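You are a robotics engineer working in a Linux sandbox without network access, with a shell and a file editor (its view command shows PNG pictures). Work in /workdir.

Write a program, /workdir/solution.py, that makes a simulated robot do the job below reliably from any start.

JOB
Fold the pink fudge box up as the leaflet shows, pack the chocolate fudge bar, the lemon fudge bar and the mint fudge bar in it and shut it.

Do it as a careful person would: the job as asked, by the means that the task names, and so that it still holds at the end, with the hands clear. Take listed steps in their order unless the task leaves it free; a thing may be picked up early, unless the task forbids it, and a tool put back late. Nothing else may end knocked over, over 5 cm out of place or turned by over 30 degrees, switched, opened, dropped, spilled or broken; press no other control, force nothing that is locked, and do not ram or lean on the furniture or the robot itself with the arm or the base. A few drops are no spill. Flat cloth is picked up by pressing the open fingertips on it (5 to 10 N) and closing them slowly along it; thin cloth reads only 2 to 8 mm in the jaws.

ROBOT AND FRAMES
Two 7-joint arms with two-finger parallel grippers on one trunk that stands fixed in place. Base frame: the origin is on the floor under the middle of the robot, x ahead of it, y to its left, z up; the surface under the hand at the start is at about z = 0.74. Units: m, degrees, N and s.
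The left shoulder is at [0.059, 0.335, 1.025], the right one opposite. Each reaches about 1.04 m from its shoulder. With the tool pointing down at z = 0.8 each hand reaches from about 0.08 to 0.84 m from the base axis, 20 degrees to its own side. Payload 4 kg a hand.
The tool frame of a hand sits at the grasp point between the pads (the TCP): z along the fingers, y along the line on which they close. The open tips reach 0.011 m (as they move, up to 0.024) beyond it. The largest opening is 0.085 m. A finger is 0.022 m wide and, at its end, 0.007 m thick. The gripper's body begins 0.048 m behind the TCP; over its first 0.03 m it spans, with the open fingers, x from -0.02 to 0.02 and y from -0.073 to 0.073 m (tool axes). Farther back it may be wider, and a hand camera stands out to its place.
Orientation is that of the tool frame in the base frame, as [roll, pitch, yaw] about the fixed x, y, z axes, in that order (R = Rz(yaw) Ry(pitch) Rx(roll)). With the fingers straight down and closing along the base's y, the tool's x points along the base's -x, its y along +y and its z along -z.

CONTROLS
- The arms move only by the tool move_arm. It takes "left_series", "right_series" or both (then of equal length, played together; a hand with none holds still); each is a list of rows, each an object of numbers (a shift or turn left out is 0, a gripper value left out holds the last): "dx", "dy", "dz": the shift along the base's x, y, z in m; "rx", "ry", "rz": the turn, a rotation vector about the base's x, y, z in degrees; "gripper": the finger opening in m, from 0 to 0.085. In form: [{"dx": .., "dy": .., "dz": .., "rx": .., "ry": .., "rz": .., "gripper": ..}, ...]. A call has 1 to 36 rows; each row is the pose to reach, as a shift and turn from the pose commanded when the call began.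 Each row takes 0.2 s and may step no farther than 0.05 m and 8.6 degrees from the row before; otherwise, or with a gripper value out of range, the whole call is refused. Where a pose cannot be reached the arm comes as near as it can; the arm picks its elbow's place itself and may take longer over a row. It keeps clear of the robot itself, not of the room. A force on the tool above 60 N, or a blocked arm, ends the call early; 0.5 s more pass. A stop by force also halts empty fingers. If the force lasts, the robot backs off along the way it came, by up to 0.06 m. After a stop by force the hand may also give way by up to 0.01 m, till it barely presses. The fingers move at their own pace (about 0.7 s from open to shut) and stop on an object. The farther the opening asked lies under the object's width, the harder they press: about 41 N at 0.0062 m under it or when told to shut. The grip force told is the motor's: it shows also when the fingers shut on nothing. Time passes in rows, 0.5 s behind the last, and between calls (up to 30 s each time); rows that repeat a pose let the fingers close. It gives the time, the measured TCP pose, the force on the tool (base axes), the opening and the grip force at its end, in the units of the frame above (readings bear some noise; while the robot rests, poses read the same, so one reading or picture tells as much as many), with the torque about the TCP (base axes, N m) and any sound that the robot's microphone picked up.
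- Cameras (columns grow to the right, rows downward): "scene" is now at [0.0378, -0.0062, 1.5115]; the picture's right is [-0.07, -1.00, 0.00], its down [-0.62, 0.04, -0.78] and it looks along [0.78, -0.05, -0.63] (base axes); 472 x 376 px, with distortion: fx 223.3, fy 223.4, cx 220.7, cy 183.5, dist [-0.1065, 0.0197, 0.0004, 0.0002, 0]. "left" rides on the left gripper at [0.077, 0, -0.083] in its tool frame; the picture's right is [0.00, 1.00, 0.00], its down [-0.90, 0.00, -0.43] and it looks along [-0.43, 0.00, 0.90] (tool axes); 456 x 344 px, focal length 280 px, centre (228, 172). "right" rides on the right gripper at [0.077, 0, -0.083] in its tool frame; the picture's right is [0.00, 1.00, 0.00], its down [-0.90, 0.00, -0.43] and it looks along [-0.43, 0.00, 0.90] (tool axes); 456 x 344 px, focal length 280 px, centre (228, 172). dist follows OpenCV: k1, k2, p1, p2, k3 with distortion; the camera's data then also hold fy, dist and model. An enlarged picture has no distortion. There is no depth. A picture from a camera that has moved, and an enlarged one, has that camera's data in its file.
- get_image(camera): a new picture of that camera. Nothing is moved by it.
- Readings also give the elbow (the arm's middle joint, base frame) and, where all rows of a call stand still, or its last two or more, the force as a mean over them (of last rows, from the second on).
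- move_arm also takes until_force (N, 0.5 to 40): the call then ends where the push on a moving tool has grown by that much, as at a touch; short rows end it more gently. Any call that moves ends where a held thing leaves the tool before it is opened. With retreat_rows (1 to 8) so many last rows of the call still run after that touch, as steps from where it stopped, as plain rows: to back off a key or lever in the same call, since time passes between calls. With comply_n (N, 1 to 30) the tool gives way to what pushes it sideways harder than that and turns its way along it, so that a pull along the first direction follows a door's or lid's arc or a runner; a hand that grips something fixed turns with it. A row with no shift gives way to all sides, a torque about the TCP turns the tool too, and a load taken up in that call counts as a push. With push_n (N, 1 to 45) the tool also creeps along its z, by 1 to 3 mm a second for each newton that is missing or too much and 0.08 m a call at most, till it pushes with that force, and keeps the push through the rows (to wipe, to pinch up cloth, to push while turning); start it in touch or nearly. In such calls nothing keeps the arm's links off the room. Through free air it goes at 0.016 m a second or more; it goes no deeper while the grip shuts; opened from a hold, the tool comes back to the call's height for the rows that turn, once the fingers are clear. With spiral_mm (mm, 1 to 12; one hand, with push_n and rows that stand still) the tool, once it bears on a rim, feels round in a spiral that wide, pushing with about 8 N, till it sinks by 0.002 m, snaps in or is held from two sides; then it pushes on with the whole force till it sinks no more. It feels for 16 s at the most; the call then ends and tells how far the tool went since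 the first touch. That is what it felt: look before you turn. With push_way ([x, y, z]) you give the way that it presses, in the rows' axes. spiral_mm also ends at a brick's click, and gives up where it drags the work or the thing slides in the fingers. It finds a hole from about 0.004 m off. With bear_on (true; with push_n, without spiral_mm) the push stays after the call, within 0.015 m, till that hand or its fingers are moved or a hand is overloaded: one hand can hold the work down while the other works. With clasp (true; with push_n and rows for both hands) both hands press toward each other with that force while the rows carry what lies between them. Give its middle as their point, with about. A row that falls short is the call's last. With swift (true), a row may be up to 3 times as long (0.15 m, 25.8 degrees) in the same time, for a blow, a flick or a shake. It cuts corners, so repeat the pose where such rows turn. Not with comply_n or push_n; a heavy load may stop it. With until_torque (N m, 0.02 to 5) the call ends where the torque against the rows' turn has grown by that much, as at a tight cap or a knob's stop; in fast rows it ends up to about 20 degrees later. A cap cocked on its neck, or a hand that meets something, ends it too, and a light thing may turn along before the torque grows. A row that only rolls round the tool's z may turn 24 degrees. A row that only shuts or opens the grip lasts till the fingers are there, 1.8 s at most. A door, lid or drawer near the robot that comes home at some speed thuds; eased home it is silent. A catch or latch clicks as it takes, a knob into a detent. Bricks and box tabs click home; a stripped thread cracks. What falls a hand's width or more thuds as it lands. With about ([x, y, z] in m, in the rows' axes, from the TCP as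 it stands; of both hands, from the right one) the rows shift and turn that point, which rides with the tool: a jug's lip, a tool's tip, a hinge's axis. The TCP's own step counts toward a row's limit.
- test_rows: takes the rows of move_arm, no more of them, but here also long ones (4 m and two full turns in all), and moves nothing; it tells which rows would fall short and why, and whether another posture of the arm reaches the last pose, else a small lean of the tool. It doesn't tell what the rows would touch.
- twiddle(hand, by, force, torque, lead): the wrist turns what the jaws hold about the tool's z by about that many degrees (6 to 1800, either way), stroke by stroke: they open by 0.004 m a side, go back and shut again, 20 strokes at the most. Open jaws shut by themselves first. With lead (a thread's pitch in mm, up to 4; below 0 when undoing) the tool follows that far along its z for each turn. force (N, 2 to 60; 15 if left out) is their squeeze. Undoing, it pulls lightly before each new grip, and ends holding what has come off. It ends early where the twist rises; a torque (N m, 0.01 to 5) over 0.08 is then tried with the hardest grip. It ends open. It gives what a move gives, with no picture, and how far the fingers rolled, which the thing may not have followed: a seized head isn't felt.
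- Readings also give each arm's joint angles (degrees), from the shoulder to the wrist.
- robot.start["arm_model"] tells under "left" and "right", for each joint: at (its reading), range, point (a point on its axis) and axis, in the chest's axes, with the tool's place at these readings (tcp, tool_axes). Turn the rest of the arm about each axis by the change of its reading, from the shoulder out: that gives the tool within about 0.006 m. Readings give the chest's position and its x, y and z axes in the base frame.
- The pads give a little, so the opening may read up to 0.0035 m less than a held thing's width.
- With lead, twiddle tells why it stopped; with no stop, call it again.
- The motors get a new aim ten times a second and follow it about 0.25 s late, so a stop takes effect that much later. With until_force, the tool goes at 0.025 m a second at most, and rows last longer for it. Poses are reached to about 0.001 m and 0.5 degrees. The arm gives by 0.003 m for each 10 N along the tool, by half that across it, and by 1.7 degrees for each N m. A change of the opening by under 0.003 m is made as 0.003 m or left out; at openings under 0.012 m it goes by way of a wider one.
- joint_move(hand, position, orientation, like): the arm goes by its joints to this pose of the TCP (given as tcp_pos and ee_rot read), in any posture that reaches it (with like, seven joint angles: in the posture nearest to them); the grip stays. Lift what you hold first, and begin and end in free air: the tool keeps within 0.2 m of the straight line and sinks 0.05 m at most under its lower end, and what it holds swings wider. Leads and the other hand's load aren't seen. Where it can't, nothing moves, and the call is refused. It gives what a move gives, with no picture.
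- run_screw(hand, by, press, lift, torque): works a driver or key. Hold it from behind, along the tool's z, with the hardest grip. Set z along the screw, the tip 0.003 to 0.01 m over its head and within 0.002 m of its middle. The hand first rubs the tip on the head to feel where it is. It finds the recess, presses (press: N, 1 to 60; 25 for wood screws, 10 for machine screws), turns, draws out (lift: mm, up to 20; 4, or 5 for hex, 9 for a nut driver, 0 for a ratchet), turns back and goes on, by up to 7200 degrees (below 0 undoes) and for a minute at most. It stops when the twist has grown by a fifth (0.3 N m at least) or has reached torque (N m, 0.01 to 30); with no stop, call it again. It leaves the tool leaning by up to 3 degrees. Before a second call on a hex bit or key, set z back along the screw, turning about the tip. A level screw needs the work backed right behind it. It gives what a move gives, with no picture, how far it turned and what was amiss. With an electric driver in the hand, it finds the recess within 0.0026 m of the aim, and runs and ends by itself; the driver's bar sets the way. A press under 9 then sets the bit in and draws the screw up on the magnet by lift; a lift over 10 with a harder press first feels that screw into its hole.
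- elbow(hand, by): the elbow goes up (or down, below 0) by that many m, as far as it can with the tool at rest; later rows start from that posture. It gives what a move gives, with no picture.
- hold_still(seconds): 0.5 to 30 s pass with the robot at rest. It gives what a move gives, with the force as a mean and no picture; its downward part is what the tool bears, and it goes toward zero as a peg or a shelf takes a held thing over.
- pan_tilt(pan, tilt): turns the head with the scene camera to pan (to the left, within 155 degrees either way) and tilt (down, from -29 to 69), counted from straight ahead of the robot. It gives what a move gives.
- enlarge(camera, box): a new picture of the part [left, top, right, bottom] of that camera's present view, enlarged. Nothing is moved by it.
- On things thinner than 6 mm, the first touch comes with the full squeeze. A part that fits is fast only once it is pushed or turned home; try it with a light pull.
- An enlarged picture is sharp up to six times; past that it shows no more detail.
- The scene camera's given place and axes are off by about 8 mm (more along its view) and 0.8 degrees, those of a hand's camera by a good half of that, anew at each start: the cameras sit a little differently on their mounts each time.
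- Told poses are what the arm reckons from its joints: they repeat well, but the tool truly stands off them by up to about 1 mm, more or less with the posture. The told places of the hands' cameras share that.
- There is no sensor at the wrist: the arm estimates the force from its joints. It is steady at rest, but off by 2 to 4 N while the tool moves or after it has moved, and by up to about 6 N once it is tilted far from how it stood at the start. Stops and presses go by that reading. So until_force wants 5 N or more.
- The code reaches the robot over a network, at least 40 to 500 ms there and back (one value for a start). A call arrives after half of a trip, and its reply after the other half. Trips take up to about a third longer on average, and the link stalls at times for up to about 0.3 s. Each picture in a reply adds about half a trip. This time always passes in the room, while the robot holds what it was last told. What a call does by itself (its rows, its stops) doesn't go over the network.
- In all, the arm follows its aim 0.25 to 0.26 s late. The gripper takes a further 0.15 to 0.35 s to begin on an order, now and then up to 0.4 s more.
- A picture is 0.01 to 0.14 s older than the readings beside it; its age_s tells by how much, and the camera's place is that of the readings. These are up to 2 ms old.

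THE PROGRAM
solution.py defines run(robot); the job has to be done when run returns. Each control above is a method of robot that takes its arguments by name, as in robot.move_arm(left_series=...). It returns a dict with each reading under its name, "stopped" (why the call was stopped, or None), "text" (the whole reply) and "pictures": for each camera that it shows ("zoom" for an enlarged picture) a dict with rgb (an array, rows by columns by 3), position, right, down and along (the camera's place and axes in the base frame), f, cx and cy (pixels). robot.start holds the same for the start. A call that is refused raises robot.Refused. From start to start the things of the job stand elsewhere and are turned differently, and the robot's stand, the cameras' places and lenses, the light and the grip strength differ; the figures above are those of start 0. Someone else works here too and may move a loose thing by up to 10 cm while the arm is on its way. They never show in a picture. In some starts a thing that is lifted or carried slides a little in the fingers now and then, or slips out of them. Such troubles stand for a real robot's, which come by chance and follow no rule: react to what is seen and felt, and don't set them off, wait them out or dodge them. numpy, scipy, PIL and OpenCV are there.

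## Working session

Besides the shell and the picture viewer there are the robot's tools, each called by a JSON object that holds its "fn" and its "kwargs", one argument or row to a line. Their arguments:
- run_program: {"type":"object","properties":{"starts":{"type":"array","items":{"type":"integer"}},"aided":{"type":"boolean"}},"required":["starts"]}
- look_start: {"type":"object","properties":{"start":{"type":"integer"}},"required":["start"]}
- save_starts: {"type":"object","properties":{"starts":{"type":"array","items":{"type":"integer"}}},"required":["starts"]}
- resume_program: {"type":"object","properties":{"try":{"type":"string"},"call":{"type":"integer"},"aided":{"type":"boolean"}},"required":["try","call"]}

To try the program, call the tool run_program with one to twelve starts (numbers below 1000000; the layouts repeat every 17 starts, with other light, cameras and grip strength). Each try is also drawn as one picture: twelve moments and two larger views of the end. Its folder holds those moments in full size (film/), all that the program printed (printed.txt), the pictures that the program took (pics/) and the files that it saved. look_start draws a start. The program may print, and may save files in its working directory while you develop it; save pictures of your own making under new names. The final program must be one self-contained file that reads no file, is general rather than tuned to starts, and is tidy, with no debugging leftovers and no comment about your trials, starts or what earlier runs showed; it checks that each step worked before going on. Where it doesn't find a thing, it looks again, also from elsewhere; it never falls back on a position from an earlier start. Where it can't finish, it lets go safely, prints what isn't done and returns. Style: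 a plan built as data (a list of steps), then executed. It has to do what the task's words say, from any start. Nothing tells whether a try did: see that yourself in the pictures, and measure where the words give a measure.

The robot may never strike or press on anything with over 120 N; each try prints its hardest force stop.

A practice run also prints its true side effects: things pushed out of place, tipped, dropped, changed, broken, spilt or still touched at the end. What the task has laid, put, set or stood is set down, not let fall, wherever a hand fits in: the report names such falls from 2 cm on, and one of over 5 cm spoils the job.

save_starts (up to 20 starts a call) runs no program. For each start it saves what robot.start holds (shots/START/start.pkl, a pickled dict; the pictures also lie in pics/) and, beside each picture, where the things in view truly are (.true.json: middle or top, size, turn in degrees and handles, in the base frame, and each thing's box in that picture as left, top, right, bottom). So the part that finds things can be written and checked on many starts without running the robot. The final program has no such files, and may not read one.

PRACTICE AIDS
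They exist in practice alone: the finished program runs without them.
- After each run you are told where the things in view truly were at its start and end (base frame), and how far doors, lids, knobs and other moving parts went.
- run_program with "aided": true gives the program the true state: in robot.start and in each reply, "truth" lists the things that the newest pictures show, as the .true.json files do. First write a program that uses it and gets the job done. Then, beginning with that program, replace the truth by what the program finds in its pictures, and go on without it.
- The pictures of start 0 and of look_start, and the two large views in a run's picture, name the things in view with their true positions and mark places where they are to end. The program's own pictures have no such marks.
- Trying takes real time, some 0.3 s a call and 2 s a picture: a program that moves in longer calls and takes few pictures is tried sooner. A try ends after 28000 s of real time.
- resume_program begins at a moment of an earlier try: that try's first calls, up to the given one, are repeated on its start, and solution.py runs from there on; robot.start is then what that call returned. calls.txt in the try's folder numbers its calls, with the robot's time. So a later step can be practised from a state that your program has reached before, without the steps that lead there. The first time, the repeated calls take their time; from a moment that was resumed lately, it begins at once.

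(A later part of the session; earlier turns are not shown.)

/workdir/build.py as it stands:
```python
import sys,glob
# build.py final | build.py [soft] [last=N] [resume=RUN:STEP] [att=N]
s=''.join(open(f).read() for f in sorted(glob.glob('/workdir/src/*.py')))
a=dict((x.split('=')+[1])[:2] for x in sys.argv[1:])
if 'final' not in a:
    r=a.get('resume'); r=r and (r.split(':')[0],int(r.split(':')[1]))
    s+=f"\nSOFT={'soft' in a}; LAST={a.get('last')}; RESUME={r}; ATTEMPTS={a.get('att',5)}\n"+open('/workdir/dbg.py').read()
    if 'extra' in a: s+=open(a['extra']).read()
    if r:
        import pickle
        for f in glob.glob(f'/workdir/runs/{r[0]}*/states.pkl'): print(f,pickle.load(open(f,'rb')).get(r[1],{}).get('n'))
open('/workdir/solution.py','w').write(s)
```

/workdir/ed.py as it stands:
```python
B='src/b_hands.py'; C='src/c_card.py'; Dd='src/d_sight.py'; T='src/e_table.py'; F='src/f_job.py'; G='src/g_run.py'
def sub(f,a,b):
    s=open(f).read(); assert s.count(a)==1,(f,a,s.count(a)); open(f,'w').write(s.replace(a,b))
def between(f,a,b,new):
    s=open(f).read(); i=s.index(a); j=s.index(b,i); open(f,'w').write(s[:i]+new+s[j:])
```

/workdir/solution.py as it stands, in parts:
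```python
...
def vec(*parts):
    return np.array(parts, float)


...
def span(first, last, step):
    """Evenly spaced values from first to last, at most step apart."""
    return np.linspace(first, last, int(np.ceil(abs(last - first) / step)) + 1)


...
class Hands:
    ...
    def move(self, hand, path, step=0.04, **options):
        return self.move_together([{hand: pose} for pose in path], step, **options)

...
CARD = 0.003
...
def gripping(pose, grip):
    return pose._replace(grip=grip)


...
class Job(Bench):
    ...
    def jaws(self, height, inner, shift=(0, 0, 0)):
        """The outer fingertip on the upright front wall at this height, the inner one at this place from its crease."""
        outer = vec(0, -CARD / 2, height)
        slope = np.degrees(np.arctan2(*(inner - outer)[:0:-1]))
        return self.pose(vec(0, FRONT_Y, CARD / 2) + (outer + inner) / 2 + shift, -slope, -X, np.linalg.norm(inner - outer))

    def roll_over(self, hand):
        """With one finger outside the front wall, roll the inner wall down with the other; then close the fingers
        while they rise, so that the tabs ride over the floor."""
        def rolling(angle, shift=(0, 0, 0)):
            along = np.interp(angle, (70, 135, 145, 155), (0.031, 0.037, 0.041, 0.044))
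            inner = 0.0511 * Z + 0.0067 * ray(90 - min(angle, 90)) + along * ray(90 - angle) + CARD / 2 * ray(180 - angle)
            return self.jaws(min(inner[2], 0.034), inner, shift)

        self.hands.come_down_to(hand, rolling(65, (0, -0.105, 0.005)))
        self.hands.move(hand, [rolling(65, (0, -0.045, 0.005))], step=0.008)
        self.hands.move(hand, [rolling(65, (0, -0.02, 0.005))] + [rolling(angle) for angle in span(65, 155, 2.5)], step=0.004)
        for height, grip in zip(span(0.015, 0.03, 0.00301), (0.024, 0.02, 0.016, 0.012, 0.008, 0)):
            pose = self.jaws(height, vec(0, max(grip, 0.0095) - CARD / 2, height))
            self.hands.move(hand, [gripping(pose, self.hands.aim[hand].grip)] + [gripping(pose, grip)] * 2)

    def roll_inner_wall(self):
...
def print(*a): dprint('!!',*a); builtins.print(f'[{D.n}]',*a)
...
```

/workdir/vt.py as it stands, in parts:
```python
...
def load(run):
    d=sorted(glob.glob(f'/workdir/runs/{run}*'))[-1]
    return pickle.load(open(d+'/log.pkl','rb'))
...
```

```bash
cd /workdir && for d in runs/063_start* runs/061_start*; do echo "== $d"; awk '/^S[0-9]+ /{k=substr($1,2)+0} k==9' $d/dbg.txt | grep -E 'iw=(5[0-9]|6[0-9]|7[0-9]|8[0-9]|9[0-9]|1[0-9][0-9])' | head -14 | sed -E 's/.*\] (g[0-9]+\/[0-9]+) F\[[^]]* ([-0-9]+)\.\].* wt=([0-9]+).* iw=([0-9]+)(.*click)?.*/\1,Fz\2,\3\/\4\5/' | sed -E 's/ .*click/CLICK/' | tr '\n' ' '; echo; done
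```

```text
== runs/063_start19
g29/4,Fz5,98/51 g28/2,Fz-1,96/55 g22/9,Fz-5,96/63 g21/15,Fz-10,95/65 g16/13,Fz-9,78/91 g10/5,Fz-6,75/104 g10/35,Fz-4,78/103 g10/12,Fz-3,78/102 g10/12,Fz14,81/100CLICK g40/0,Fz-2,81/98 g0/28,Fz-3,81/98 g0/28,Fz24,90/90 g0/28,Fz24,92/87 g0/28,Fz-1,92/87 
== runs/063_start20
   [156] l [ -1. -75.  16.] g29/4 F[ 0. -4.  7.] err [ 0.7 -1.9] -0.2 iw=53 wt=98 nfe=92 fw=90 nbe=87 fbe=88 ns=90 fs=90 ffe=92     [157] l [ -0. -78.  17.] g25/4 F[-1. -2.  2.] err [ 0.7 -1.9] -0.2 iw=65 wt=91 nfe=90 fw=90 nbe=87 fbe=88 ns=89 fs=89 ffe=90     [158] l [ -0. -79.  18.] g22/7 F[ 0. -2. -0.] err [ 0.7 -1.9] -0.2 iw=67 wt=93 nfe=90 fw=90 nbe=87 fbe=88 ns=90 fs=90 ffe=90     [159] l [  1. -80.  21.] g20/16 F[ 1. -2. -1.] err [ 0.7 -1.9] -0.2 iw=72 wt=90 nfe=90 fw=89 nbe=87 fbe=88 ns=89 fs=89 ffe=90     [160] l [  0. -83.  23.] g16/16 F[ 1. -0. -6.] err [-0.3 -1.9] -0.2 iw=91 wt=78 nfe=90 fw=89 nbe=87 fbe=88 ns=89 fs=88 ffe=90     [161] l [  0. -85.  25.] g12/13 F[ 1. -1. -7.] err [-0.3 -1.9] -0.2 iw=106 wt=70 nfe=90 fw=90 nbe=87 fbe=88 ns=89 fs=88 ffe=90     [162] l [  0. -85.  27.] g9/44 F[ 0. -3. -8.] err [-0.3 -1.9] -0.2 iw=110 wt=71 nfe=90 fw=90 nbe=87 fbe=88 ns=89 fs=88 ffe=90     [163] l [  0. -86.  24.] g9/11 F[-0. -0. -6.] err [-0.3 -1.9] -0.2 iw=109 wt=71 nfe=90 fw=90 nbe=87 fbe=88 ns=89 fs=88 ffe=90     [164] l [ -1. -85.  21.] g10/12 F[ 5. -3. 15.] err [-0.3 -1.9] -0.2 iw=101 wt=79 nfe=90 fw=90 nbe=87 fbe=88 ns=89 fs=89 ffe=90  CLICK    [166] l [  0. -82. 103.] g40/0 F[1. 1. 0.] err [-0.3 -1.9] -0.2 iw=100 wt=79 nfe=90 fw=90 nbe=87 fbe=88 ns=89 fs=89 ffe=90     [167] l [  0. -83.  59.] g0/35 F[2. 1. 2.] err [-0.3 -1.9] -0.2 iw=100 wt=79 nfe=90 fw=90 nbe=87 fbe=88 ns=89 fs=89 ffe=90     [168] l [ -0. -82.  53.] g0/36 F[ 9.  3. 37.] err [-0.3 -1.9] -0.2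 iw=86 wt=94 nfe=90 fw=90 nbe=87 fbe=88 ns=90 fs=90 ffe=90     [169] l [ -1. -82.  53.] g0/35 F[ 9.  3. 36.] err [-0.3 -2.9] -0.2 iw=86 wt=95 nfe=90 fw=90 nbe=87 fbe=88 ns=90 fs=90 ffe=90  
== runs/063_start24
   [159] r [ -1. -73.  16.] g29/1 F[ 2. -1.  6.] err [0.6 0.1] -0.0 iw=52 nfe=91 wt=98 ns=90 fw=90 fs=92 nbe=88 ffe=92 fbe=86     [160] r [  0. -76.  16.] g24/3 F[3. 1. 2.] err [0.6 0.1] -0.0 iw=59 nfe=90 wt=98 ns=90 fw=90 fs=91 nbe=88 ffe=90 fbe=86     [161] r [  0. -77.  19.] g22/5 F[2. 2. 1.] err [0.6 0.1] -0.0 iw=62 nfe=90 wt=97 ns=90 fw=89 fs=91 nbe=88 ffe=90 fbe=86     [162] r [ -0. -78.  22.] g20/13 F[ 2.  3. -1.] err [0.6 0.1] -0.0 iw=64 nfe=90 wt=96 ns=90 fw=89 fs=91 nbe=88 ffe=90 fbe=86     [163] r [ -0. -80.  22.] g18/18 F[ 1.  4. -5.] err [-0.4  0.1] -0.0 iw=76 nfe=90 wt=88 ns=90 fw=89 fs=91 nbe=88 ffe=90 fbe=86     [164] r [  0. -83.  24.] g12/14 F[ 2.  3. -6.] err [-0.4 -0.9] -0.0 iw=105 nfe=90 wt=70 ns=90 fw=90 fs=88 nbe=88 ffe=90 fbe=86     [165] r [ -0. -84.  26.] g9/25 F[  2.  -0. -11.] err [-0.4 -0.9] -0.0 iw=108 nfe=90 wt=72 ns=90 fw=90 fs=88 nbe=88 ffe=90 fbe=86     [166] r [ -0. -84.  24.] g9/11 F[ 1. -1. -0.] err [-0.4 -0.9] -0.0 iw=108 nfe=90 wt=72 ns=90 fw=90 fs=88 nbe=88 ffe=90 fbe=86  CLICK    [168] r [ -1. -84. 103.] g40/0 F[ 2. -1.  2.] err [-0.4 -0.9] -0.0 iw=99 nfe=90 wt=80 ns=89 fw=90 fs=89 nbe=88 ffe=90 fbe=86     [169] r [ -1. -83.  60.] g0/24 F[ 2. -1.  1.] err [-0.4 -0.9] -0.0 iw=99 nfe=90 wt=80 ns=89 fw=90 fs=89 nbe=88 ffe=90 fbe=86     [170] r [ -0. -82.  53.] g0/20 F[ 7. -6. 25.] err [-0.4 -0.9] -0.0 iw=92 nfe=90 wt=87 ns=89 fw=90 fs=89 nbe=88 ffe=90 fbe=86     [171] r [ -1. -82.  53.] g0/20 F[ 7. -6. 25.] err [-0.4 -0.9] -0.0 iw=90 nfe=90 wt=89 ns=89 fw=90 fs=89 nbe=88 ffe=90 fbe=86     [172] r [ -0. -84. 100.] g0/24 F[ 2. -2.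  2.] err [-0.4 -0.9] -0.0 iw=90 nfe=90 wt=89 ns=89 fw=89 fs=89 nbe=88 ffe=90 fbe=86  
== runs/063_start29
   [160] l [ -1. -76.  17.] g28/4 F[ 1. -3.  7.] err [-0.8 -2. ] 0.4 nfe=92 iw=53 nbe=87 fbe=86 ns=90 fs=90 fw=90 wt=98 ffe=92     [161] l [ -1. -78.  17.] g24/6 F[-1. -3.  2.] err [-0.8 -2. ] 0.4 nfe=91 iw=60 nbe=87 fbe=86 ns=90 fs=90 fw=90 wt=97 ffe=91     [162] l [ -1. -79.  17.] g22/14 F[-3. -1. -0.] err [-0.8 -2. ] 0.4 nfe=90 iw=63 nbe=87 fbe=86 ns=90 fs=90 fw=89 wt=96 ffe=90     [163] l [ -0. -81.  19.] g19/13 F[-4. -2. -3.] err [-0.8 -2. ] 0.4 nfe=90 iw=81 nbe=87 fbe=86 ns=89 fs=89 fw=89 wt=84 ffe=90     [164] l [  1. -85.  22.] g11/5 F[-2. -4. -2.] err [-0.8 -3. ] 0.4 nfe=90 iw=108 nbe=87 fbe=86 ns=88 fs=88 fw=90 wt=69 ffe=90     [165] l [  2. -86.  24.] g10/16 F[-1. -4. -2.] err [-0.8 -3. ] 0.4 nfe=91 iw=110 nbe=87 fbe=86 ns=88 fs=88 fw=90 wt=69 ffe=91     [166] l [  1. -86.  25.] g9/38 F[-3. -4. -6.] err [-0.8 -3. ] 0.4 nfe=90 iw=110 nbe=87 fbe=86 ns=88 fs=88 fw=90 wt=70 ffe=90     [167] l [  1. -86.  24.] g9/18 F[-2. -1. -0.] err [-0.8 -3. ] 0.4 nfe=90 iw=110 nbe=87 fbe=86 ns=88 fs=88 fw=90 wt=70 ffe=90     [168] l [  1. -86.  24.] g10/18 F[ 7. -6. 19.] err [-0.8 -3. ] 0.4 nfe=90 iw=108 nbe=87 fbe=86 ns=88 fs=88 fw=90 wt=72 ffe=90  CLICK    [170] l [ -0. -83. 104.] g39/0 F[ 1. -0. -1.] err [-0.8 -3. ] 0.4 nfe=90 iw=100 nbe=87 fbe=86 ns=89 fs=89 fw=90 wt=79 ffe=90     [171] l [ -0. -83.  60.] g0/33 F[-0. -0.  1.] err [-0.8 -3. ] 0.4 nfe=90 iw=100 nbe=87 fbe=86 ns=89 fs=89 fw=90 wt=79 ffe=90     [172] l [ -0. -81.  53.] g0/33 F[ 7. -0. 28.] err [-1.8 -3. ] 0.4 nfe=90 iw=89 nbe=87 fbe=86 ns=89 fs=89 fw=90 wt=90 ffe=90     [173] l [ -1. -81.  53.] g0/33 F[ 6. -0. 28.] err [-1.8 -3. ] 0.4 nfe=90 iw=87 nbe=87 fbe=86 ns=90 fs=90 fw=90 wt=93 ffe=90  
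== runs/063_start30
g28/1,Fz-2,97/56 g28/1,Fz1,97/56 g24/2,Fz-1,96/61 g21/4,Fz-1,96/64 g20/12,Fz-6,96/64 g18/16,Fz-8,85/80 g10/7,Fz-11,70/109 g10/22,Fz-13,72/108 g10/9,Fz-5,72/108 g10/10,Fz13,80/101CLICK g40/0,Fz-4,80/99 g0/23,Fz-1,80/99 g0/18,Fz23,88/91 g0/18,Fz23,89/90 
== runs/063_start31
g28/2,Fz1,98/54 g28/3,Fz4,98/54 g24/4,Fz0,97/60 g22/8,Fz-5,97/63 g20/12,Fz-9,92/70 g17/16,Fz-11,82/84 g10/7,Fz-12,69/109 g9/20,Fz-10,71/109 g9/10,Fz-5,71/109 g10/13,Fz17,80/101CLICK g40/0,Fz-0,80/99 g0/18,Fz0,80/99 g0/13,Fz30,90/90 g0/13,Fz30,92/88 
== runs/063_start32
g28/5,Fz-1,97/56 g24/6,Fz-3,97/61 g22/10,Fz-8,96/64 g19/15,Fz-6,88/76 g14/1,Fz-1,80/99CLICK g12/2,Fz0,81/98 g10/6,Fz-0,81/99 g10/32,Fz-4,81/99 g10/15,Fz-0,81/99 g10/18,Fz23,81/99 g40/0,Fz-0,81/98 g0/28,Fz-1,81/98 g0/24,Fz28,90/89 g0/24,Fz28,93/86 
== runs/063_start33
g30/3,Fz6,98/53 g25/4,Fz-1,97/60 g22/9,Fz-4,96/63 g20/15,Fz-10,88/75 g15/12,Fz-12,76/94 g10/11,Fz-13,72/108 g10/29,Fz-14,72/108 g10/12,Fz-11,74/107 g10/12,Fz10,74/106 g10/13,Fz16,79/101CLICK g40/0,Fz-2,79/100 g0/23,Fz-1,79/100 g0/23,Fz25,91/88 g0/24,Fz25,94/85 
== runs/063_start38
   [149] l [ -1. -74.  17.] g29/3 F[-2. -0. -2.] err [-1.7 -0.6] 0.6 nfe=91 iw=52 wt=98 nbe=88 ns=90 fbe=88 fs=90 fw=90 ffe=91 stopped in row 13 (left hand): the held thing left the tool; the commanded pose is now the measured one    [150] l [ -1. -74.  16.] g28/2 F[ 0. -1.  4.] err [-1.7 -0.6] 0.6 nfe=90 iw=53 wt=98 nbe=88 ns=90 fbe=88 fs=90 fw=90 ffe=90     [151] l [ -1. -77.  16.] g24/5 F[-2. -0. -1.] err [-1.7 -0.6] 0.6 nfe=90 iw=60 wt=97 nbe=88 ns=90 fbe=88 fs=90 fw=90 ffe=90     [152] l [  0. -78.  18.] g22/8 F[-3. -0. -5.] err [-1.7 -0.6] 0.6 nfe=90 iw=63 wt=96 nbe=88 ns=90 fbe=88 fs=90 fw=89 ffe=90     [153] l [ -0. -80.  20.] g20/17 F[ -3.   1. -10.] err [-1.7 -0.6] 0.6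 nfe=90 iw=74 wt=89 nbe=88 ns=90 fbe=88 fs=89 fw=89 ffe=90     [154] l [ -0. -84.  23.] g12/5 F[-1. -3. -7.] err [-1.7 -1.6] 0.6 nfe=90 iw=104 wt=71 nbe=88 ns=89 fbe=88 fs=89 fw=89 ffe=90     [155] l [  0. -84.  26.] g12/16 F[-1. -3. -7.] err [-1.7 -1.6] 0.6 nfe=90 iw=106 wt=69 nbe=88 ns=88 fbe=88 fs=88 fw=90 ffe=90     [156] l [ -0. -85.  28.] g9/27 F[ -2.  -3. -10.] err [-2.7 -1.6] 0.6 nfe=90 iw=109 wt=71 nbe=88 ns=88 fbe=88 fs=88 fw=90 ffe=90     [157] l [ -0. -85.  26.] g9/26 F[-2. -0. -0.] err [-2.7 -1.6] 0.6 nfe=90 iw=108 wt=72 nbe=88 ns=88 fbe=88 fs=88 fw=90 ffe=90     [158] l [ -0. -85.  26.] g10/26 F[ 7. -4. 24.] err [-2.7 -1.6] 0.6 nfe=90 iw=108 wt=72 nbe=88 ns=88 fbe=88 fs=88 fw=90 ffe=90  CLICK    [160] l [  0. -83. 104.] g40/0 F[-0.  2. -0.] err [-2.7 -1.6] 0.6 nfe=90 iw=99 wt=80 nbe=88 ns=89 fbe=88 fs=89 fw=90 ffe=90     [161] l [ -0. -84.  60.] g0/28 F[-1.  1. -1.] err [-2.7 -1.6] 0.6 nfe=90 iw=99 wt=80 nbe=88 ns=89 fbe=88 fs=89 fw=90 ffe=90     [162] l [ -0. -82.  53.] g0/29 F[ 8.  1. 28.] err [-2.7 -1.6] 0.6 nfe=90 iw=90 wt=89 nbe=88 ns=89 fbe=88 fs=89 fw=90 ffe=90  
== runs/063_start40
   [148] r [ -1. -76.  16.] g27/4 F[ 1. -3.  6.] err [-1. -1.] -0.1 iw=56 nfe=91 wt=98 fw=90 ns=90 fs=91 ffe=91 nbe=88 fbe=85     [149] r [ -0. -77.  17.] g25/3 F[-2.  1.  1.] err [-1. -1.] -0.1 iw=58 nfe=90 wt=97 fw=90 ns=90 fs=91 ffe=90 nbe=88 fbe=85 stopped in row 3 (right hand): the held thing left the tool; the commanded pose is now the measured one    [150] r [ -0. -77.  17.] g25/3 F[-1. -1. -0.] err [-1. -1.] -0.1 iw=58 nfe=90 wt=97 fw=90 ns=90 fs=91 ffe=90 nbe=88 fbe=85     [151] r [  1. -78.  19.] g22/8 F[ 1. -1. -3.] err [-1. -1.] -0.1 iw=62 nfe=90 wt=97 fw=89 ns=90 fs=91 ffe=90 nbe=88 fbe=85     [152] r [ -0. -79.  22.] g20/15 F[ 0.  4. -2.] err [-1. -1.] -0.1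 iw=65 nfe=90 wt=95 fw=89 ns=90 fs=91 ffe=90 nbe=88 fbe=85     [153] r [  0. -81.  23.] g18/20 F[-2.  5. -7.] err [-1. -1.] -0.1 iw=81 nfe=90 wt=84 fw=89 ns=90 fs=90 ffe=90 nbe=88 fbe=85     [154] r [ -0. -85.  26.] g10/5 F[-1. -3. -6.] err [-1. -1.] -0.1 iw=106 nfe=90 wt=74 fw=90 ns=89 fs=88 ffe=90 nbe=88 fbe=85     [155] r [ -0. -85.  29.] g10/40 F[-2. -2. -9.] err [-2. -1.] -0.1 iw=105 nfe=90 wt=76 fw=90 ns=89 fs=89 ffe=90 nbe=88 fbe=85     [156] r [ -0. -85.  29.] g10/14 F[-2.  0. -3.] err [-2. -1.] -0.1 iw=105 nfe=90 wt=76 fw=90 ns=89 fs=89 ffe=90 nbe=88 fbe=85  CLICK    [158] r [ -1. -83. 104.] g40/0 F[-0.  0.  1.] err [-2. -1.] -0.1 iw=99 nfe=90 wt=80 fw=90 ns=89 fs=89 ffe=90 nbe=88 fbe=85     [159] r [ -0. -84.  60.] g0/32 F[-1. -1. -1.] err [-2. -1.] -0.1 iw=99 nfe=90 wt=80 fw=90 ns=89 fs=89 ffe=90 nbe=88 fbe=85     [160] r [ -0. -82.  54.] g0/30 F[ 5. -4. 25.] err [-2. -1.] -0.1 iw=92 nfe=90 wt=87 fw=90 ns=89 fs=89 ffe=90 nbe=88 fbe=85     [161] r [ -0. -82.  54.] g0/30 F[ 5. -4. 26.] err [-2. -1.] -0.1 iw=90 nfe=90 wt=90 fw=90 ns=89 fs=89 ffe=90 nbe=88 fbe=85  
== runs/061_start26
g29/3,Fz7,98/52 g25/3,Fz-0,96/60 g25/4,Fz-0,96/60 g22/9,Fz-1,96/63 g20/17,Fz-7,90/72 g14/11,Fz-8,73/98 g10/5,Fz0,74/106 g10/35,Fz-4,76/104 g10/11,Fz0,76/104 g10/13,Fz17,80/101CLICK g40/0,Fz-1,80/99 g0/28,Fz-0,80/99 g0/28,Fz32,92/87 g0/28,Fz32,94/85 
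== runs/061_start27
g30/4,Fz6,98/51 g26/4,Fz0,98/57 g23/6,Fz-2,98/60 g21/11,Fz-3,97/62 g20/19,Fz-8,94/67 g18/16,Fz-10,87/76 g9/23,Fz-7,70/110 g9/8,Fz-2,70/110 g10/7,Fz8,79/101CLICK g40/0,Fz-2,80/100 g0/18,Fz-1,80/100 g0/19,Fz22,88/91 g0/18,Fz22,90/89 g0/18,Fz-1,91/89 
```

```bash
cd /workdir && python3 - <<'E'
from ed import *
sub(F,"""        for height, grip in zip(span(0.015, 0.03, 0.00301), (0.024, 0.02, 0.016, 0.012, 0.008, 0)):
            pose = self.jaws(height, vec(0, max(grip, 0.0095) - CARD / 2, height))
            self.hands.move(hand, [gripping(pose, self.hands.aim[hand].grip)] + [gripping(pose, grip)] * 2)
""","""        for height, grip in zip(np.linspace(0.015, 0.036, 8), (0.024, 0.02, 0.016, 0.012, 0.008, 0, 0, 0)):
            pose = self.jaws(height, vec(0, max(grip, 0.0095) - CARD / 2, height))
            self.hands.move(hand, [gripping(pose, self.hands.aim[hand].grip)] + [gripping(pose, grip)] * 2)
            if not grip and self.hands.pose(hand).grip < 0.012:
                break
""")
E
python3 build.py final && (python3 -m pyflakes solution.py 2>&1 | head; awk 'length>125{print FILENAME": "FNR": "length}' solution.py); python3 - <<'E'
import ast,re,collections
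s=open('/workdir/solution.py').read(); t=ast.parse(s)
names=set()
for n in ast.walk(t):
    if isinstance(n,(ast.FunctionDef,ast.ClassDef)): names.add(n.name)
    if isinstance(n,ast.Name) and isinstance(n.ctx,ast.Store): names.add(n.id)
    if isinstance(n,ast.alias): names.add((n.asname or n.name))
    if isinstance(n,ast.arg): names.add(n.arg)
print([n for n in names if len(re.findall(r'\b'+n+r'\b',s))<2])
E
python3 build.py; python3 - <<'E'
import glob,json,collections
z=collections.Counter()
for f in glob.glob('/workdir/shots/*/pics/*scene.true.json'):
    d=json.load(open(f)); d=d if isinstance(d,list) else d.get('things',d)
    for t in d:
        if t['name']=='pink fudge box': z[tuple(t['centre'][2:])]+=1
print(z)
E
```

```text
python3.13: No module named pyflakes
solution.py: 528: 130
solution.py: 685: 126
solution.py: 711: 133
solution.py: 866: 132
solution.py: 904: 127
solution.py: 911: 128
solution.py: 929: 128
solution.py: 986: 126
solution.py: 1007: 126
solution.py: 1087: 126
solution.py: 1340: 127
solution.py: 1361: 131
solution.py: 1369: 137
['__getitem__']
Counter({(0.741,): 17})
```

{"fn": "run_program", "kwargs": {
  "starts": [42,43,44,45,46,47,48,49,50,51,52,58],
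  "aided": true
}}

```text
start 42: the program ran to its end; ended at 917 s after 423 calls; force stops 0; side effects: none; picture: runs/068_start42/film.png
truly, at the start (base frame, m): pink fudge box middle [0.602, 0.224, 0.741], turned 175.0 degrees; chocolate fudge bar middle [0.761, 0.224, 0.753], turned -91.0 degrees; pink fudge box inside top [0.602, 0.222, 0.743], turned 175.0 degrees; lemon fudge bar middle [0.747, 0.078, 0.753], turned -102.0 degrees; mint fudge bar middle [0.743, -0.072, 0.753], turned -100.0 degrees; pink fudge box right lid wing middle [0.485, 0.011, 0.741], turned to 0.0 degrees (shut 90.0, open 0.0); pink fudge box lid flap middle [0.573, -0.096, 0.741], turned to 0.0 degrees (shut 90.0, open 0.0); pink fudge box lid middle [0.582, 0.006, 0.741], turned to 0.0 degrees (shut 90.0, open 0.0); pink fudge box right front ear middle [0.506, 0.346, 0.741], turned to -0.0 degrees (shut 90.0, open 0.0); pink fudge box right back ear middle [0.485, 0.122, 0.741], turned to 0.0 degrees (shut 90.0, open 0.0); pink fudge box back wall middle [0.592, 0.112, 0.741], turned to -0.0 degrees (shut 90.0, open 0.0); pink fudge box inner wall middle [0.618, 0.393, 0.741], turned to -0.0 degrees (shut 90.0, open 0.0); pink fudge box wall top middle [0.615, 0.364, 0.741], turned to -0.0 degrees (shut 90.0, open 0.0); pink fudge box front wall middle [0.612, 0.336, 0.741], turned to -0.0 degrees (shut 90.0, open 0.0); pink fudge box left lid wing middle [0.678, -0.007, 0.741], turned to 0.0 degrees (shut 90.0, open 0.0); cake pillar middle [0.48, -0.295, 0.767], turned -90.0 degrees
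truly, at the end (base frame, m): pink fudge box middle [0.511, 0.216, 0.741], turned 180.0 degrees; chocolate fudge bar middle [0.513, 0.27, 0.756], turned 179.0 degrees; mint fudge bar middle [0.51, 0.172, 0.756], turned -180.0 degrees; small cake tier middle [0.49, -0.435, 0.764], turned -90.0 degrees; letter o tile middle [0.628, 0.593, 0.753], turned -81.0 degrees; letter r tile middle [0.628, 0.65, 0.753], turned -86.0 degrees; cake pillar middle [0.48, -0.357, 0.767], turned -90.0 degrees; cake pillar middle [0.548, -0.357, 0.767], turned -90.0 degrees; letter t tile middle [0.693, 0.593, 0.753], turned -81.0 degrees; letter p tile middle [0.693, 0.65, 0.753], turned -97.0 degrees; pink fudge box wall top middle [0.512, 0.3, 0.792], turned to 92.4 degrees (shut 90.0, open 0.0); pink fudge box front wall middle [0.512, 0.303, 0.767], turned to 89.5 degrees (shut 90.0, open 0.0); cake pillar middle [0.48, -0.295, 0.767], turned -90.0 degrees; pink fudge box inner wall middle [0.512, 0.296, 0.767], turned to 86.8 degrees (shut 90.0, open 0.0); pink fudge box lid flap middle [0.512, 0.292, 0.769], turned to 86.5 degrees (shut 90.0, open 0.0); cake pillar middle [0.548, -0.295, 0.767], turned -90.0 degrees
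truly, parts that move: pink fudge box right lid wing turns from 90 (shut) to 0 (open) degrees: 0 at the start, 0 to 157.4 on the way, 91.7 at the end; pink fudge box lid flap turns from 90 (shut) to 0 (open) degrees: 0 at the start, 0 to 109.7 on the way, 86.5 at the end; pink fudge box lid turns from 90 (shut) to 0 (open) degrees: 0 at the start, -1.2 to 93.3 on the way, 93.3 at the end; pink fudge box right front ear turns from 90 (shut) to 0 (open) degrees: -0 at the start, -28.1 to 148.4 on the way, 89.6 at the end; pink fudge box right back ear turns from 90 (shut) to 0 (open) degrees: 0 at the start, -28 to 148 on the way, 89.5 at the end; pink fudge box back wall turns from 90 (shut) to 0 (open) degrees: -0 at the start, -2 to 90.5 on the way, 87.6 at the end; pink fudge box inner wall turns from 90 (shut) to 0 (open) degrees: -0 at the start, -0 to 108 on the way, 86.8 at the end; pink fudge box wall top turns from 90 (shut) to 0 (open) degrees: -0 at the start, -0.1 to 98.1 on the way, 92.4 at the end
[169] Could not roll the inner wall over and lock it: the fingers did not get the doubled wall.
[235] Could not fold the back wall up: the back wall stands at 1 degrees only.
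[354] Could not pack the mint fudge bar: what the fingers held slipped out.
[423] finished
[423] t=917 err [2.8 1.8] 0.1 nw=92 flap=86 lid=93 nbe=90 bw=88 fwg=93 nfe=90 iw=87 wt=92 ns=90 fbe=89 fs=90 fw=90 ffe=90 ch[ -2. -54.  16.]/-1/0 le[-2. -8. 16.]/-1/0 mi[ 1. 44. 16.]/0/0

start 43: the program ran to its end; ended at 1016 s after 431 calls; force stops 3, the hardest at 70 N; side effects: none; picture: runs/068_start43/film.png
truly, at the start (base frame, m): pink fudge box middle [0.545, 0.142, 0.741], turned 168.0 degrees; chocolate fudge bar middle [0.751, 0.282, 0.753], turned -85.0 degrees; pink fudge box inside top [0.545, 0.14, 0.743], turned 168.0 degrees; lemon fudge bar middle [0.757, 0.074, 0.753], turned -94.0 degrees; mint fudge bar middle [0.728, -0.073, 0.753], turned -89.0 degrees; pink fudge box lid flap middle [0.479, -0.172, 0.741], turned to 0.0 degrees (shut 90.0, open 0.0); pink fudge box lid middle [0.5, -0.072, 0.741], turned to 0.0 degrees (shut 90.0, open 0.0); pink fudge box right lid wing middle [0.404, -0.055, 0.741], turned to 0.0 degrees (shut 90.0, open 0.0); pink fudge box right front ear middle [0.464, 0.274, 0.741], turned to -0.0 degrees (shut 90.0, open 0.0); cake pillar middle [0.48, -0.295, 0.767], turned -90.0 degrees; pink fudge box front wall middle [0.569, 0.252, 0.741], turned to -0.0 degrees (shut 90.0, open 0.0); pink fudge box wall top middle [0.575, 0.28, 0.741], turned to -0.0 degrees (shut 90.0, open 0.0); pink fudge box right side middle [0.441, 0.164, 0.741], turned to -0.0 degrees (shut 90.0, open 0.0); pink fudge box inner wall middle [0.581, 0.308, 0.741], turned to -0.0 degrees (shut 90.0, open 0.0); cake pillar middle [0.548, -0.295, 0.767], turned -90.0 degrees; pink fudge box left lid wing middle [0.594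, -0.096, 0.741], turned to 0.0 degrees (shut 90.0, open 0.0)
truly, at the end (base frame, m): pink fudge box middle [0.503, 0.155, 0.741], turned 179.0 degrees; pink fudge box inside top [0.503, 0.154, 0.743], turned 179.0 degrees; lemon fudge bar middle [0.507, 0.165, 0.756], turned 178.0 degrees; mint fudge bar middle [0.505, 0.116, 0.756], turned 179.0 degrees; small cake tier middle [0.49, -0.435, 0.764], turned -90.0 degrees; letter o tile middle [0.628, 0.593, 0.753], turned -81.0 degrees; letter r tile middle [0.628, 0.65, 0.753], turned -86.0 degrees; cake pillar middle [0.48, -0.357, 0.767], turned -90.0 degrees; cake pillar middle [0.548, -0.357, 0.767], turned -90.0 degrees; letter t tile middle [0.693, 0.593, 0.753], turned -81.0 degrees; letter p tile middle [0.693, 0.65, 0.753], turned -97.0 degrees; cake pillar middle [0.48, -0.295, 0.767], turned -90.0 degrees; cake pillar middle [0.548, -0.295, 0.767], turned -90.0 degrees; medium cake tier middle [0.68, -0.37, 0.782], turned -70.0 degrees; brass thumb nut middle [0.758, 0.64, 0.749], turned 90.0 degrees; pink fudge box wall top middle [0.505, 0.239, 0.792], turned to 93.6 degrees (shut 90.0, open 0.0)
truly, parts that move: pink fudge box lid flap turns from 90 (shut) to 0 (open) degrees: 0 at the start, 0 to 112.9 on the way, 86.6 at the end; pink fudge box lid turns from 90 (shut) to 0 (open) degrees: 0 at the start, -1.4 to 93.1 on the way, 93.1 at the end; pink fudge box right lid wing turns from 90 (shut) to 0 (open) degrees: 0 at the start, 0 to 159.8 on the way, 91.4 at the end; pink fudge box right front ear turns from 90 (shut) to 0 (open) degrees: -0 at the start, -25.3 to 148.9 on the way, 89.6 at the end; pink fudge box front wall turns from 90 (shut) to 0 (open) degrees: -0 at the start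, -0 to 90.6 on the way, 89.5 at the end; pink fudge box wall top turns from 90 (shut) to 0 (open) degrees: -0 at the start, -0.1 to 98.1 on the way, 93.6 at the end; pink fudge box right side turns from 90 (shut) to 0 (open) degrees: -0 at the start, -0 to 145.3 on the way, 89.7 at the end; pink fudge box inner wall turns from 90 (shut) to 0 (open) degrees: -0 at the start, -0.4 to 109.5 on the way, 85.6 at the end
[163] Could not roll the inner wall over and lock it: what the fingers held slipped out.
[359] Could not shut the lid: stopped in row 7 (left hand): the force on the tool passed its limit at 70 N (the readings are from after the stop); the commanded pose is now the measured one.
[379] Could not shut the lid: stopped in row 18 (left hand): the force on the tool passed its limit at 63 N (the readings are from after the stop); the commanded pose is now the measured one.
[399] Could not shut the lid: stopped in row 18 (left hand): the force on the tool passed its limit at 64 N (the readings are from after the stop); the commanded pose is now the measured one.
[431] finished
[431] t=1015 err [1.  0.5] 0.4 flap=87 lid=93 nw=91 fwg=92 bw=88 fbe=89 nbe=89 fs=90 ns=90 fw=90 nfe=90 wt=94 ffe=90 iw=86 ch[ -5. -57.  16.]/0/0 le[ -4. -10.  16.]/-1/0 mi[-3. 39. 16.]/0/0

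start 44: the program ran to its end; ended at 875 s after 351 calls; force stops 0; side effects: none; picture: runs/068_start44/film.png
truly, at the start (base frame, m): pink fudge box middle [0.554, 0.184, 0.741], turned 24.0 degrees; chocolate fudge bar middle [0.79, 0.249, 0.753], turned -21.0 degrees; pink fudge box inside top [0.554, 0.185, 0.743], turned 24.0 degrees; lemon fudge bar middle [0.645, -0.085, 0.753], turned -169.0 degrees; mint fudge bar middle [0.667, -0.229, 0.753], turned -148.0 degrees; pink fudge box back wall middle [0.509, 0.287, 0.741], turned to -0.0 degrees (shut 90.0, open 0.0); pink fudge box left back ear middle [0.411, 0.243, 0.741], turned to 0.0 degrees (shut 90.0, open 0.0); pink fudge box left side middle [0.456, 0.141, 0.741], turned to -0.0 degrees (shut 90.0, open 0.0); pink fudge box right back ear middle [0.607, 0.329, 0.741], turned to 0.0 degrees (shut 90.0, open 0.0); pink fudge box right side middle [0.652, 0.227, 0.741], turned to 0.0 degrees (shut 90.0, open 0.0); pink fudge box lid middle [0.466, 0.385, 0.741], turned to -0.0 degrees (shut 90.0, open 0.0); pink fudge box left lid wing middle [0.376, 0.349, 0.741], turned to 0.0 degrees (shut 90.0, open 0.0); pink fudge box front wall middle [0.599, 0.081, 0.741], turned to -0.0 degrees (shut 90.0, open 0.0); pink fudge box left front ear middle [0.501, 0.038, 0.741], turned to -0.0 degrees (shut 90.0, open 0.0); pink fudge box wall top middle [0.611, 0.054, 0.741], turned to 0.0 degrees (shut 90.0, open 0.0); pink fudge box right lid wing middle [0.554, 0.426, 0.741], turned to 0.0 degrees (shut 90.0, open 0.0)
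truly, at the end (base frame, m): pink fudge box middle [0.501, 0.151, 0.741], turned 0.0 degrees; chocolate fudge bar middle [0.505, 0.101, 0.756], turned 1.0 degrees; lemon fudge bar middle [0.503, 0.146, 0.756], turned -180.0 degrees; small cake tier middle [0.49, -0.535, 0.764], turned -90.0 degrees; cake pillar middle [0.48, -0.457, 0.767], turned -90.0 degrees; cake pillar middle [0.548, -0.457, 0.767], turned -90.0 degrees; letter r tile middle [0.628, 0.55, 0.753], turned -86.0 degrees; cake pillar middle [0.48, -0.395, 0.767], turned -90.0 degrees; cake pillar middle [0.548, -0.395, 0.767], turned -90.0 degrees; letter o tile middle [0.628, 0.493, 0.753], turned -81.0 degrees; medium cake tier middle [0.68, -0.47, 0.782], turned -70.0 degrees; letter p tile middle [0.693, 0.55, 0.753], turned -97.0 degrees; letter t tile middle [0.693, 0.493, 0.753], turned -81.0 degrees; embosser rail middle [0.648, 0.755, 0.761], turned -90.0 degrees; brass thumb nut middle [0.758, 0.54, 0.749], turned 90.0 degrees; letter g tile middle [0.538, 0.875, 0.753], turned -90.0 degrees
truly, parts that move: pink fudge box back wall turns from 90 (shut) to 0 (open) degrees: -0 at the start, -2 to 89.3 on the way, 87.6 at the end; pink fudge box left back ear turns from 90 (shut) to 0 (open) degrees: 0 at the start, -27.9 to 149.2 on the way, 89.4 at the end; pink fudge box left side turns from 90 (shut) to 0 (open) degrees: -0 at the start, -0 to 146.7 on the way, 89.5 at the end; pink fudge box right back ear turns from 90 (shut) to 0 (open) degrees: 0 at the start, -22.4 to 147 on the way, 89.5 at the end; pink fudge box right side turns from 90 (shut) to 0 (open) degrees: 0 at the start, 0 to 144.3 on the way, 89.5 at the end; pink fudge box lid turns from 90 (shut) to 0 (open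) degrees: -0 at the start, -1.2 to 93.6 on the way, 93.6 at the end; pink fudge box left lid wing turns from 90 (shut) to 0 (open) degrees: 0 at the start, 0 to 157.9 on the way, 92 at the end; pink fudge box front wall turns from 90 (shut) to 0 (open) degrees: -0 at the start, -0 to 90.6 on the way, 89.4 at the end
[351] finished
[351] t=874 err [ 1.4 -2.6] -0.0 flap=86 fwg=94 lid=94 nfe=90 ns=90 fw=89 bw=88 fs=90 nbe=89 wt=90 iw=90 fbe=90 nw=92 ffe=90 ch[ -4. -50.  16.]/1/0 le[-2. -5. 16.]/0/0 mi[ 2. 46. 16.]/-1/0

start 45: the program ran to its end; ended at 794 s after 354 calls; force stops 0; side effects: none; picture: runs/068_start45/film.png
truly, at the start (base frame, m): pink fudge box middle [0.56, 0.008, 0.741], turned 161.0 degrees; chocolate fudge bar middle [0.752, 0.204, 0.753], turned -86.0 degrees; pink fudge box inside top [0.559, 0.006, 0.743], turned 161.0 degrees; lemon fudge bar middle [0.755, 0.061, 0.753], turned -91.0 degrees; mint fudge bar middle [0.757, -0.232, 0.753], turned -73.0 degrees; pink fudge box back wall middle [0.523, -0.098, 0.741], turned to -0.0 degrees (shut 90.0, open 0.0); pink fudge box lid middle [0.487, -0.199, 0.741], turned to 0.0 degrees (shut 90.0, open 0.0); pink fudge box left lid wing middle [0.577, -0.234, 0.741], turned to 0.0 degrees (shut 90.0, open 0.0); pink fudge box left back ear middle [0.624, -0.133, 0.741], turned to 0.0 degrees (shut 90.0, open 0.0); pink fudge box right lid wing middle [0.395, -0.17, 0.741], turned to 0.0 degrees (shut 90.0, open 0.0); pink fudge box right back ear middle [0.422, -0.062, 0.741], turned to 0.0 degrees (shut 90.0, open 0.0); pink fudge box lid flap middle [0.453, -0.295, 0.741], turned to 0.0 degrees (shut 90.0, open 0.0); cake pillar middle [0.548, -0.345, 0.767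], turned -90.0 degrees; cake pillar middle [0.48, -0.345, 0.767], turned -90.0 degrees; pink fudge box left side middle [0.661, -0.028, 0.741], turned to -0.0 degrees (shut 90.0, open 0.0); pink fudge box right side middle [0.459, 0.044, 0.741], turned to -0.0 degrees (shut 90.0, open 0.0)
truly, at the end (base frame, m): pink fudge box middle [0.501, 0.117, 0.741], turned -180.0 degrees; chocolate fudge bar middle [0.508, 0.166, 0.756], turned 175.0 degrees; pink fudge box inside top [0.501, 0.115, 0.743], turned -180.0 degrees; lemon fudge bar middle [0.497, 0.121, 0.756], turned 0.0 degrees; mint fudge bar middle [0.501, 0.07, 0.756], turned -180.0 degrees; small cake tier middle [0.49, -0.485, 0.764], turned -90.0 degrees; cake pillar middle [0.48, -0.407, 0.767], turned -90.0 degrees; letter r tile middle [0.628, 0.6, 0.753], turned -86.0 degrees; letter o tile middle [0.628, 0.543, 0.753], turned -81.0 degrees; cake pillar middle [0.548, -0.407, 0.767], turned -90.0 degrees; cake pillar middle [0.48, -0.345, 0.767], turned -90.0 degrees; letter p tile middle [0.693, 0.6, 0.753], turned -97.0 degrees; letter t tile middle [0.693, 0.543, 0.753], turned -81.0 degrees; cake pillar middle [0.548, -0.345, 0.767], turned -90.0 degrees; medium cake tier middle [0.68, -0.42, 0.782], turned -70.0 degrees; brass thumb nut middle [0.758, 0.59, 0.749], turned 90.0 degrees
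truly, parts that move: pink fudge box back wall turns from 90 (shut) to 0 (open) degrees: -0 at the start, -2.1 to 89.3 on the way, 87.6 at the end; pink fudge box lid turns from 90 (shut) to 0 (open) degrees: 0 at the start, -1 to 93.6 on the way, 93.6 at the end; pink fudge box left lid wing turns from 90 (shut) to 0 (open) degrees: 0 at the start, 0 to 160 on the way, 93 at the end; pink fudge box left back ear turns from 90 (shut) to 0 (open) degrees: 0 at the start, -19.2 to 146.7 on the way, 89.5 at the end; pink fudge box right lid wing turns from 90 (shut) to 0 (open) degrees: 0 at the start, 0 to 158.6 on the way, 92.3 at the end; pink fudge box right back ear turns from 90 (shut) to 0 (open) degrees: 0 at the start, -25.7 to 148.5 on the way, 89.4 at the end; pink fudge box lid flap turns from 90 (shut) to 0 (open) degrees: 0 at the start, 0 to 111.4 on the way, 86.1 at the end; pink fudge box left side turns from 90 (shut) to 0 (open) degrees: -0 at the start, -0 to 143.2 on the way, 89.5 at the end
[354] finished
[354] t=793 err [ 1.2 -1.3] 0.0 bw=88 lid=94 fwg=93 fbe=90 nw=92 nbe=89 flap=86 fs=90 ns=90 fw=89 nfe=90 wt=90 iw=89 ffe=90 ch[ -7. -49.  16.]/-5/0 le[ 4. -4. 16.]/-0/0 mi[ 0. 47. 16.]/0/0

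start 46: the program ran to its end; ended at 945 s after 384 calls; force stops 0; side effects: none; picture: runs/068_start46/film.png
truly, at the start (base frame, m): pink fudge box middle [0.606, 0.15, 0.741], turned 156.0 degrees; chocolate fudge bar middle [0.808, 0.32, 0.753], turned -80.0 degrees; pink fudge box inside top [0.605, 0.148, 0.743], turned 156.0 degrees; lemon fudge bar middle [0.795, 0.148, 0.753], turned -98.0 degrees; mint fudge bar middle [0.81, -0.059, 0.753], turned -94.0 degrees; pink fudge box right lid wing middle [0.425, -0.013, 0.741], turned to 0.0 degrees (shut 90.0, open 0.0); pink fudge box right front ear middle [0.555, 0.297, 0.741], turned to -0.0 degrees (shut 90.0, open 0.0); pink fudge box lid flap middle [0.472, -0.143, 0.741], turned to 0.0 degrees (shut 90.0, open 0.0); pink fudge box lid middle [0.515, -0.05, 0.741], turned to 0.0 degrees (shut 90.0, open 0.0); pink fudge box right back ear middle [0.462, 0.093, 0.741], turned to 0.0 degrees (shut 90.0, open 0.0); pink fudge box inner wall middle [0.676, 0.304, 0.741], turned to -0.0 degrees (shut 90.0, open 0.0); pink fudge box back wall middle [0.559, 0.048, 0.741], turned to -0.0 degrees (shut 90.0, open 0.0); pink fudge box wall top middle [0.664, 0.278, 0.741], turned to -0.0 degrees (shut 90.0, open 0.0); pink fudge box front wall middle [0.652, 0.252, 0.741], turned to -0.0 degrees (shut 90.0, open 0.0); cake pillar middle [0.53, -0.245, 0.767], turned -90.0 degrees; pink fudge box right side middle [0.508, 0.194, 0.741], turned to -0.0 degrees (shut 90.0, open 0.0)
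truly, at the end (base frame, m): pink fudge box middle [0.555, 0.177, 0.741], turned 179.0 degrees; pink fudge box inside top [0.555, 0.175, 0.743], turned 179.0 degrees; lemon fudge bar middle [0.558, 0.182, 0.756], turned 179.0 degrees; mint fudge bar middle [0.556, 0.131, 0.756], turned 179.0 degrees; small cake tier middle [0.54, -0.385, 0.764], turned -90.0 degrees; letter o tile middle [0.678, 0.643, 0.753], turned -81.0 degrees; letter r tile middle [0.678, 0.7, 0.753], turned -86.0 degrees; cake pillar middle [0.53, -0.307, 0.767], turned -90.0 degrees; letter t tile middle [0.743, 0.643, 0.753], turned -81.0 degrees; cake pillar middle [0.598, -0.307, 0.767], turned -90.0 degrees; letter p tile middle [0.743, 0.7, 0.753], turned -97.0 degrees; pink fudge box wall top middle [0.556, 0.261, 0.792], turned to 91.7 degrees (shut 90.0, open 0.0); pink fudge box front wall middle [0.556, 0.264, 0.767], turned to 89.4 degrees (shut 90.0, open 0.0); pink fudge box inner wall middle [0.556, 0.257, 0.767], turned to 87.5 degrees (shut 90.0, open 0.0); pink fudge box lid flap middle [0.556, 0.252, 0.768], turned to 86.1 degrees (shut 90.0, open 0.0); cake pillar middle [0.53, -0.245, 0.767], turned -90.0 degrees
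truly, parts that move: pink fudge box right lid wing turns from 90 (shut) to 0 (open) degrees: 0 at the start, 0 to 158.8 on the way, 92.7 at the end; pink fudge box right front ear turns from 90 (shut) to 0 (open) degrees: -0 at the start, -27.9 to 149 on the way, 89.6 at the end; pink fudge box lid flap turns from 90 (shut) to 0 (open) degrees: 0 at the start, 0 to 108.6 on the way, 86.1 at the end; pink fudge box lid turns from 90 (shut) to 0 (open) degrees: 0 at the start, -1 to 93.7 on the way, 93.7 at the end; pink fudge box right back ear turns from 90 (shut) to 0 (open) degrees: 0 at the start, -27.9 to 148.9 on the way, 89.5 at the end; pink fudge box inner wall turns from 90 (shut) to 0 (open) degrees: -0 at the start, -0.3 to 106.6 on the way, 87.5 at the end; pink fudge box back wall turns from 90 (shut) to 0 (open) degrees: -0 at the start, -2.1 to 90.1 on the way, 87.6 at the end; pink fudge box wall top turns from 90 (shut) to 0 (open) degrees: -0 at the start, -0 to 98 on the way, 91.7 at the end
[384] finished
[384] t=944 err [2.1 0.4] -0.5 nw=93 flap=86 lid=94 nbe=90 bw=88 fwg=93 nfe=90 iw=88 fbe=90 ns=90 fs=90 fw=89 wt=92 ffe=90 ch[ -4. -53.  16.]/-1/0 le[-3. -5. 16.]/0/0 mi[-2. 46. 16.]/0/0

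start 47: the program ran to its end; ended at 840 s after 382 calls; force stops 0; side effects: none; picture: runs/068_start47/film.png
truly, at the start (base frame, m): pink fudge box middle [0.631, 0.049, 0.741], turned -177.0 degrees; chocolate fudge bar middle [0.851, 0.258, 0.753], turned -70.0 degrees; pink fudge box inside top [0.631, 0.047, 0.743], turned -177.0 degrees; lemon fudge bar middle [0.852, 0.029, 0.753], turned 103.0 degrees; mint fudge bar middle [0.85, -0.125, 0.753], turned -90.0 degrees; pink fudge box inner wall middle [0.623, 0.219, 0.741], turned to -0.0 degrees (shut 90.0, open 0.0); pink fudge box wall top middle [0.625, 0.19, 0.741], turned to -0.0 degrees (shut 90.0, open 0.0); pink fudge box right front ear middle [0.519, 0.157, 0.741], turned to -0.0 degrees (shut 90.0, open 0.0); pink fudge box front wall middle [0.626, 0.161, 0.741], turned to -0.0 degrees (shut 90.0, open 0.0); pink fudge box right lid wing middle [0.545, -0.178, 0.741], turned to 0.0 degrees (shut 90.0, open 0.0); pink fudge box right back ear middle [0.53, -0.068, 0.741], turned to 0.0 degrees (shut 90.0, open 0.0); pink fudge box lid middle [0.641, -0.17, 0.741], turned to 0.0 degrees (shut 90.0, open 0.0); pink fudge box back wall middle [0.636, -0.063, 0.741], turned to -0.0 degrees (shut 90.0, open 0.0); pink fudge box left front ear middle [0.733, 0.166, 0.741], turned to -0.0 degrees (shut 90.0, open 0.0); pink fudge box lid flap middle [0.646, -0.272, 0.741], turned to 0.0 degrees (shut 90.0, open 0.0); pink fudge box right side middle [0.524, 0.044, 0.741], turned to 0.0 degrees (shut 90.0, open 0.0)
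truly, at the end (base frame, m): pink fudge box middle [0.603, 0.061, 0.741], turned -180.0 degrees; chocolate fudge bar middle [0.606, 0.113, 0.756], turned -1.0 degrees; pink fudge box inside top [0.603, 0.06, 0.743], turned -180.0 degrees; small cake tier middle [0.59, -0.535, 0.764], turned -90.0 degrees; cake pillar middle [0.58, -0.457, 0.767], turned -90.0 degrees; cake pillar middle [0.58, -0.395, 0.767], turned -90.0 degrees; cake pillar middle [0.648, -0.457, 0.767], turned -90.0 degrees; cake pillar middle [0.648, -0.395, 0.767], turned -90.0 degrees; letter r tile middle [0.728, 0.55, 0.753], turned -86.0 degrees; letter o tile middle [0.728, 0.493, 0.753], turned -81.0 degrees; medium cake tier middle [0.78, -0.47, 0.782], turned -70.0 degrees; letter p tile middle [0.793, 0.55, 0.753], turned -97.0 degrees; embosser rail middle [0.748, 0.755, 0.761], turned -90.0 degrees; letter t tile middle [0.793, 0.493, 0.753], turned -81.0 degrees; letter g tile middle [0.638, 0.875, 0.753], turned -90.0 degrees
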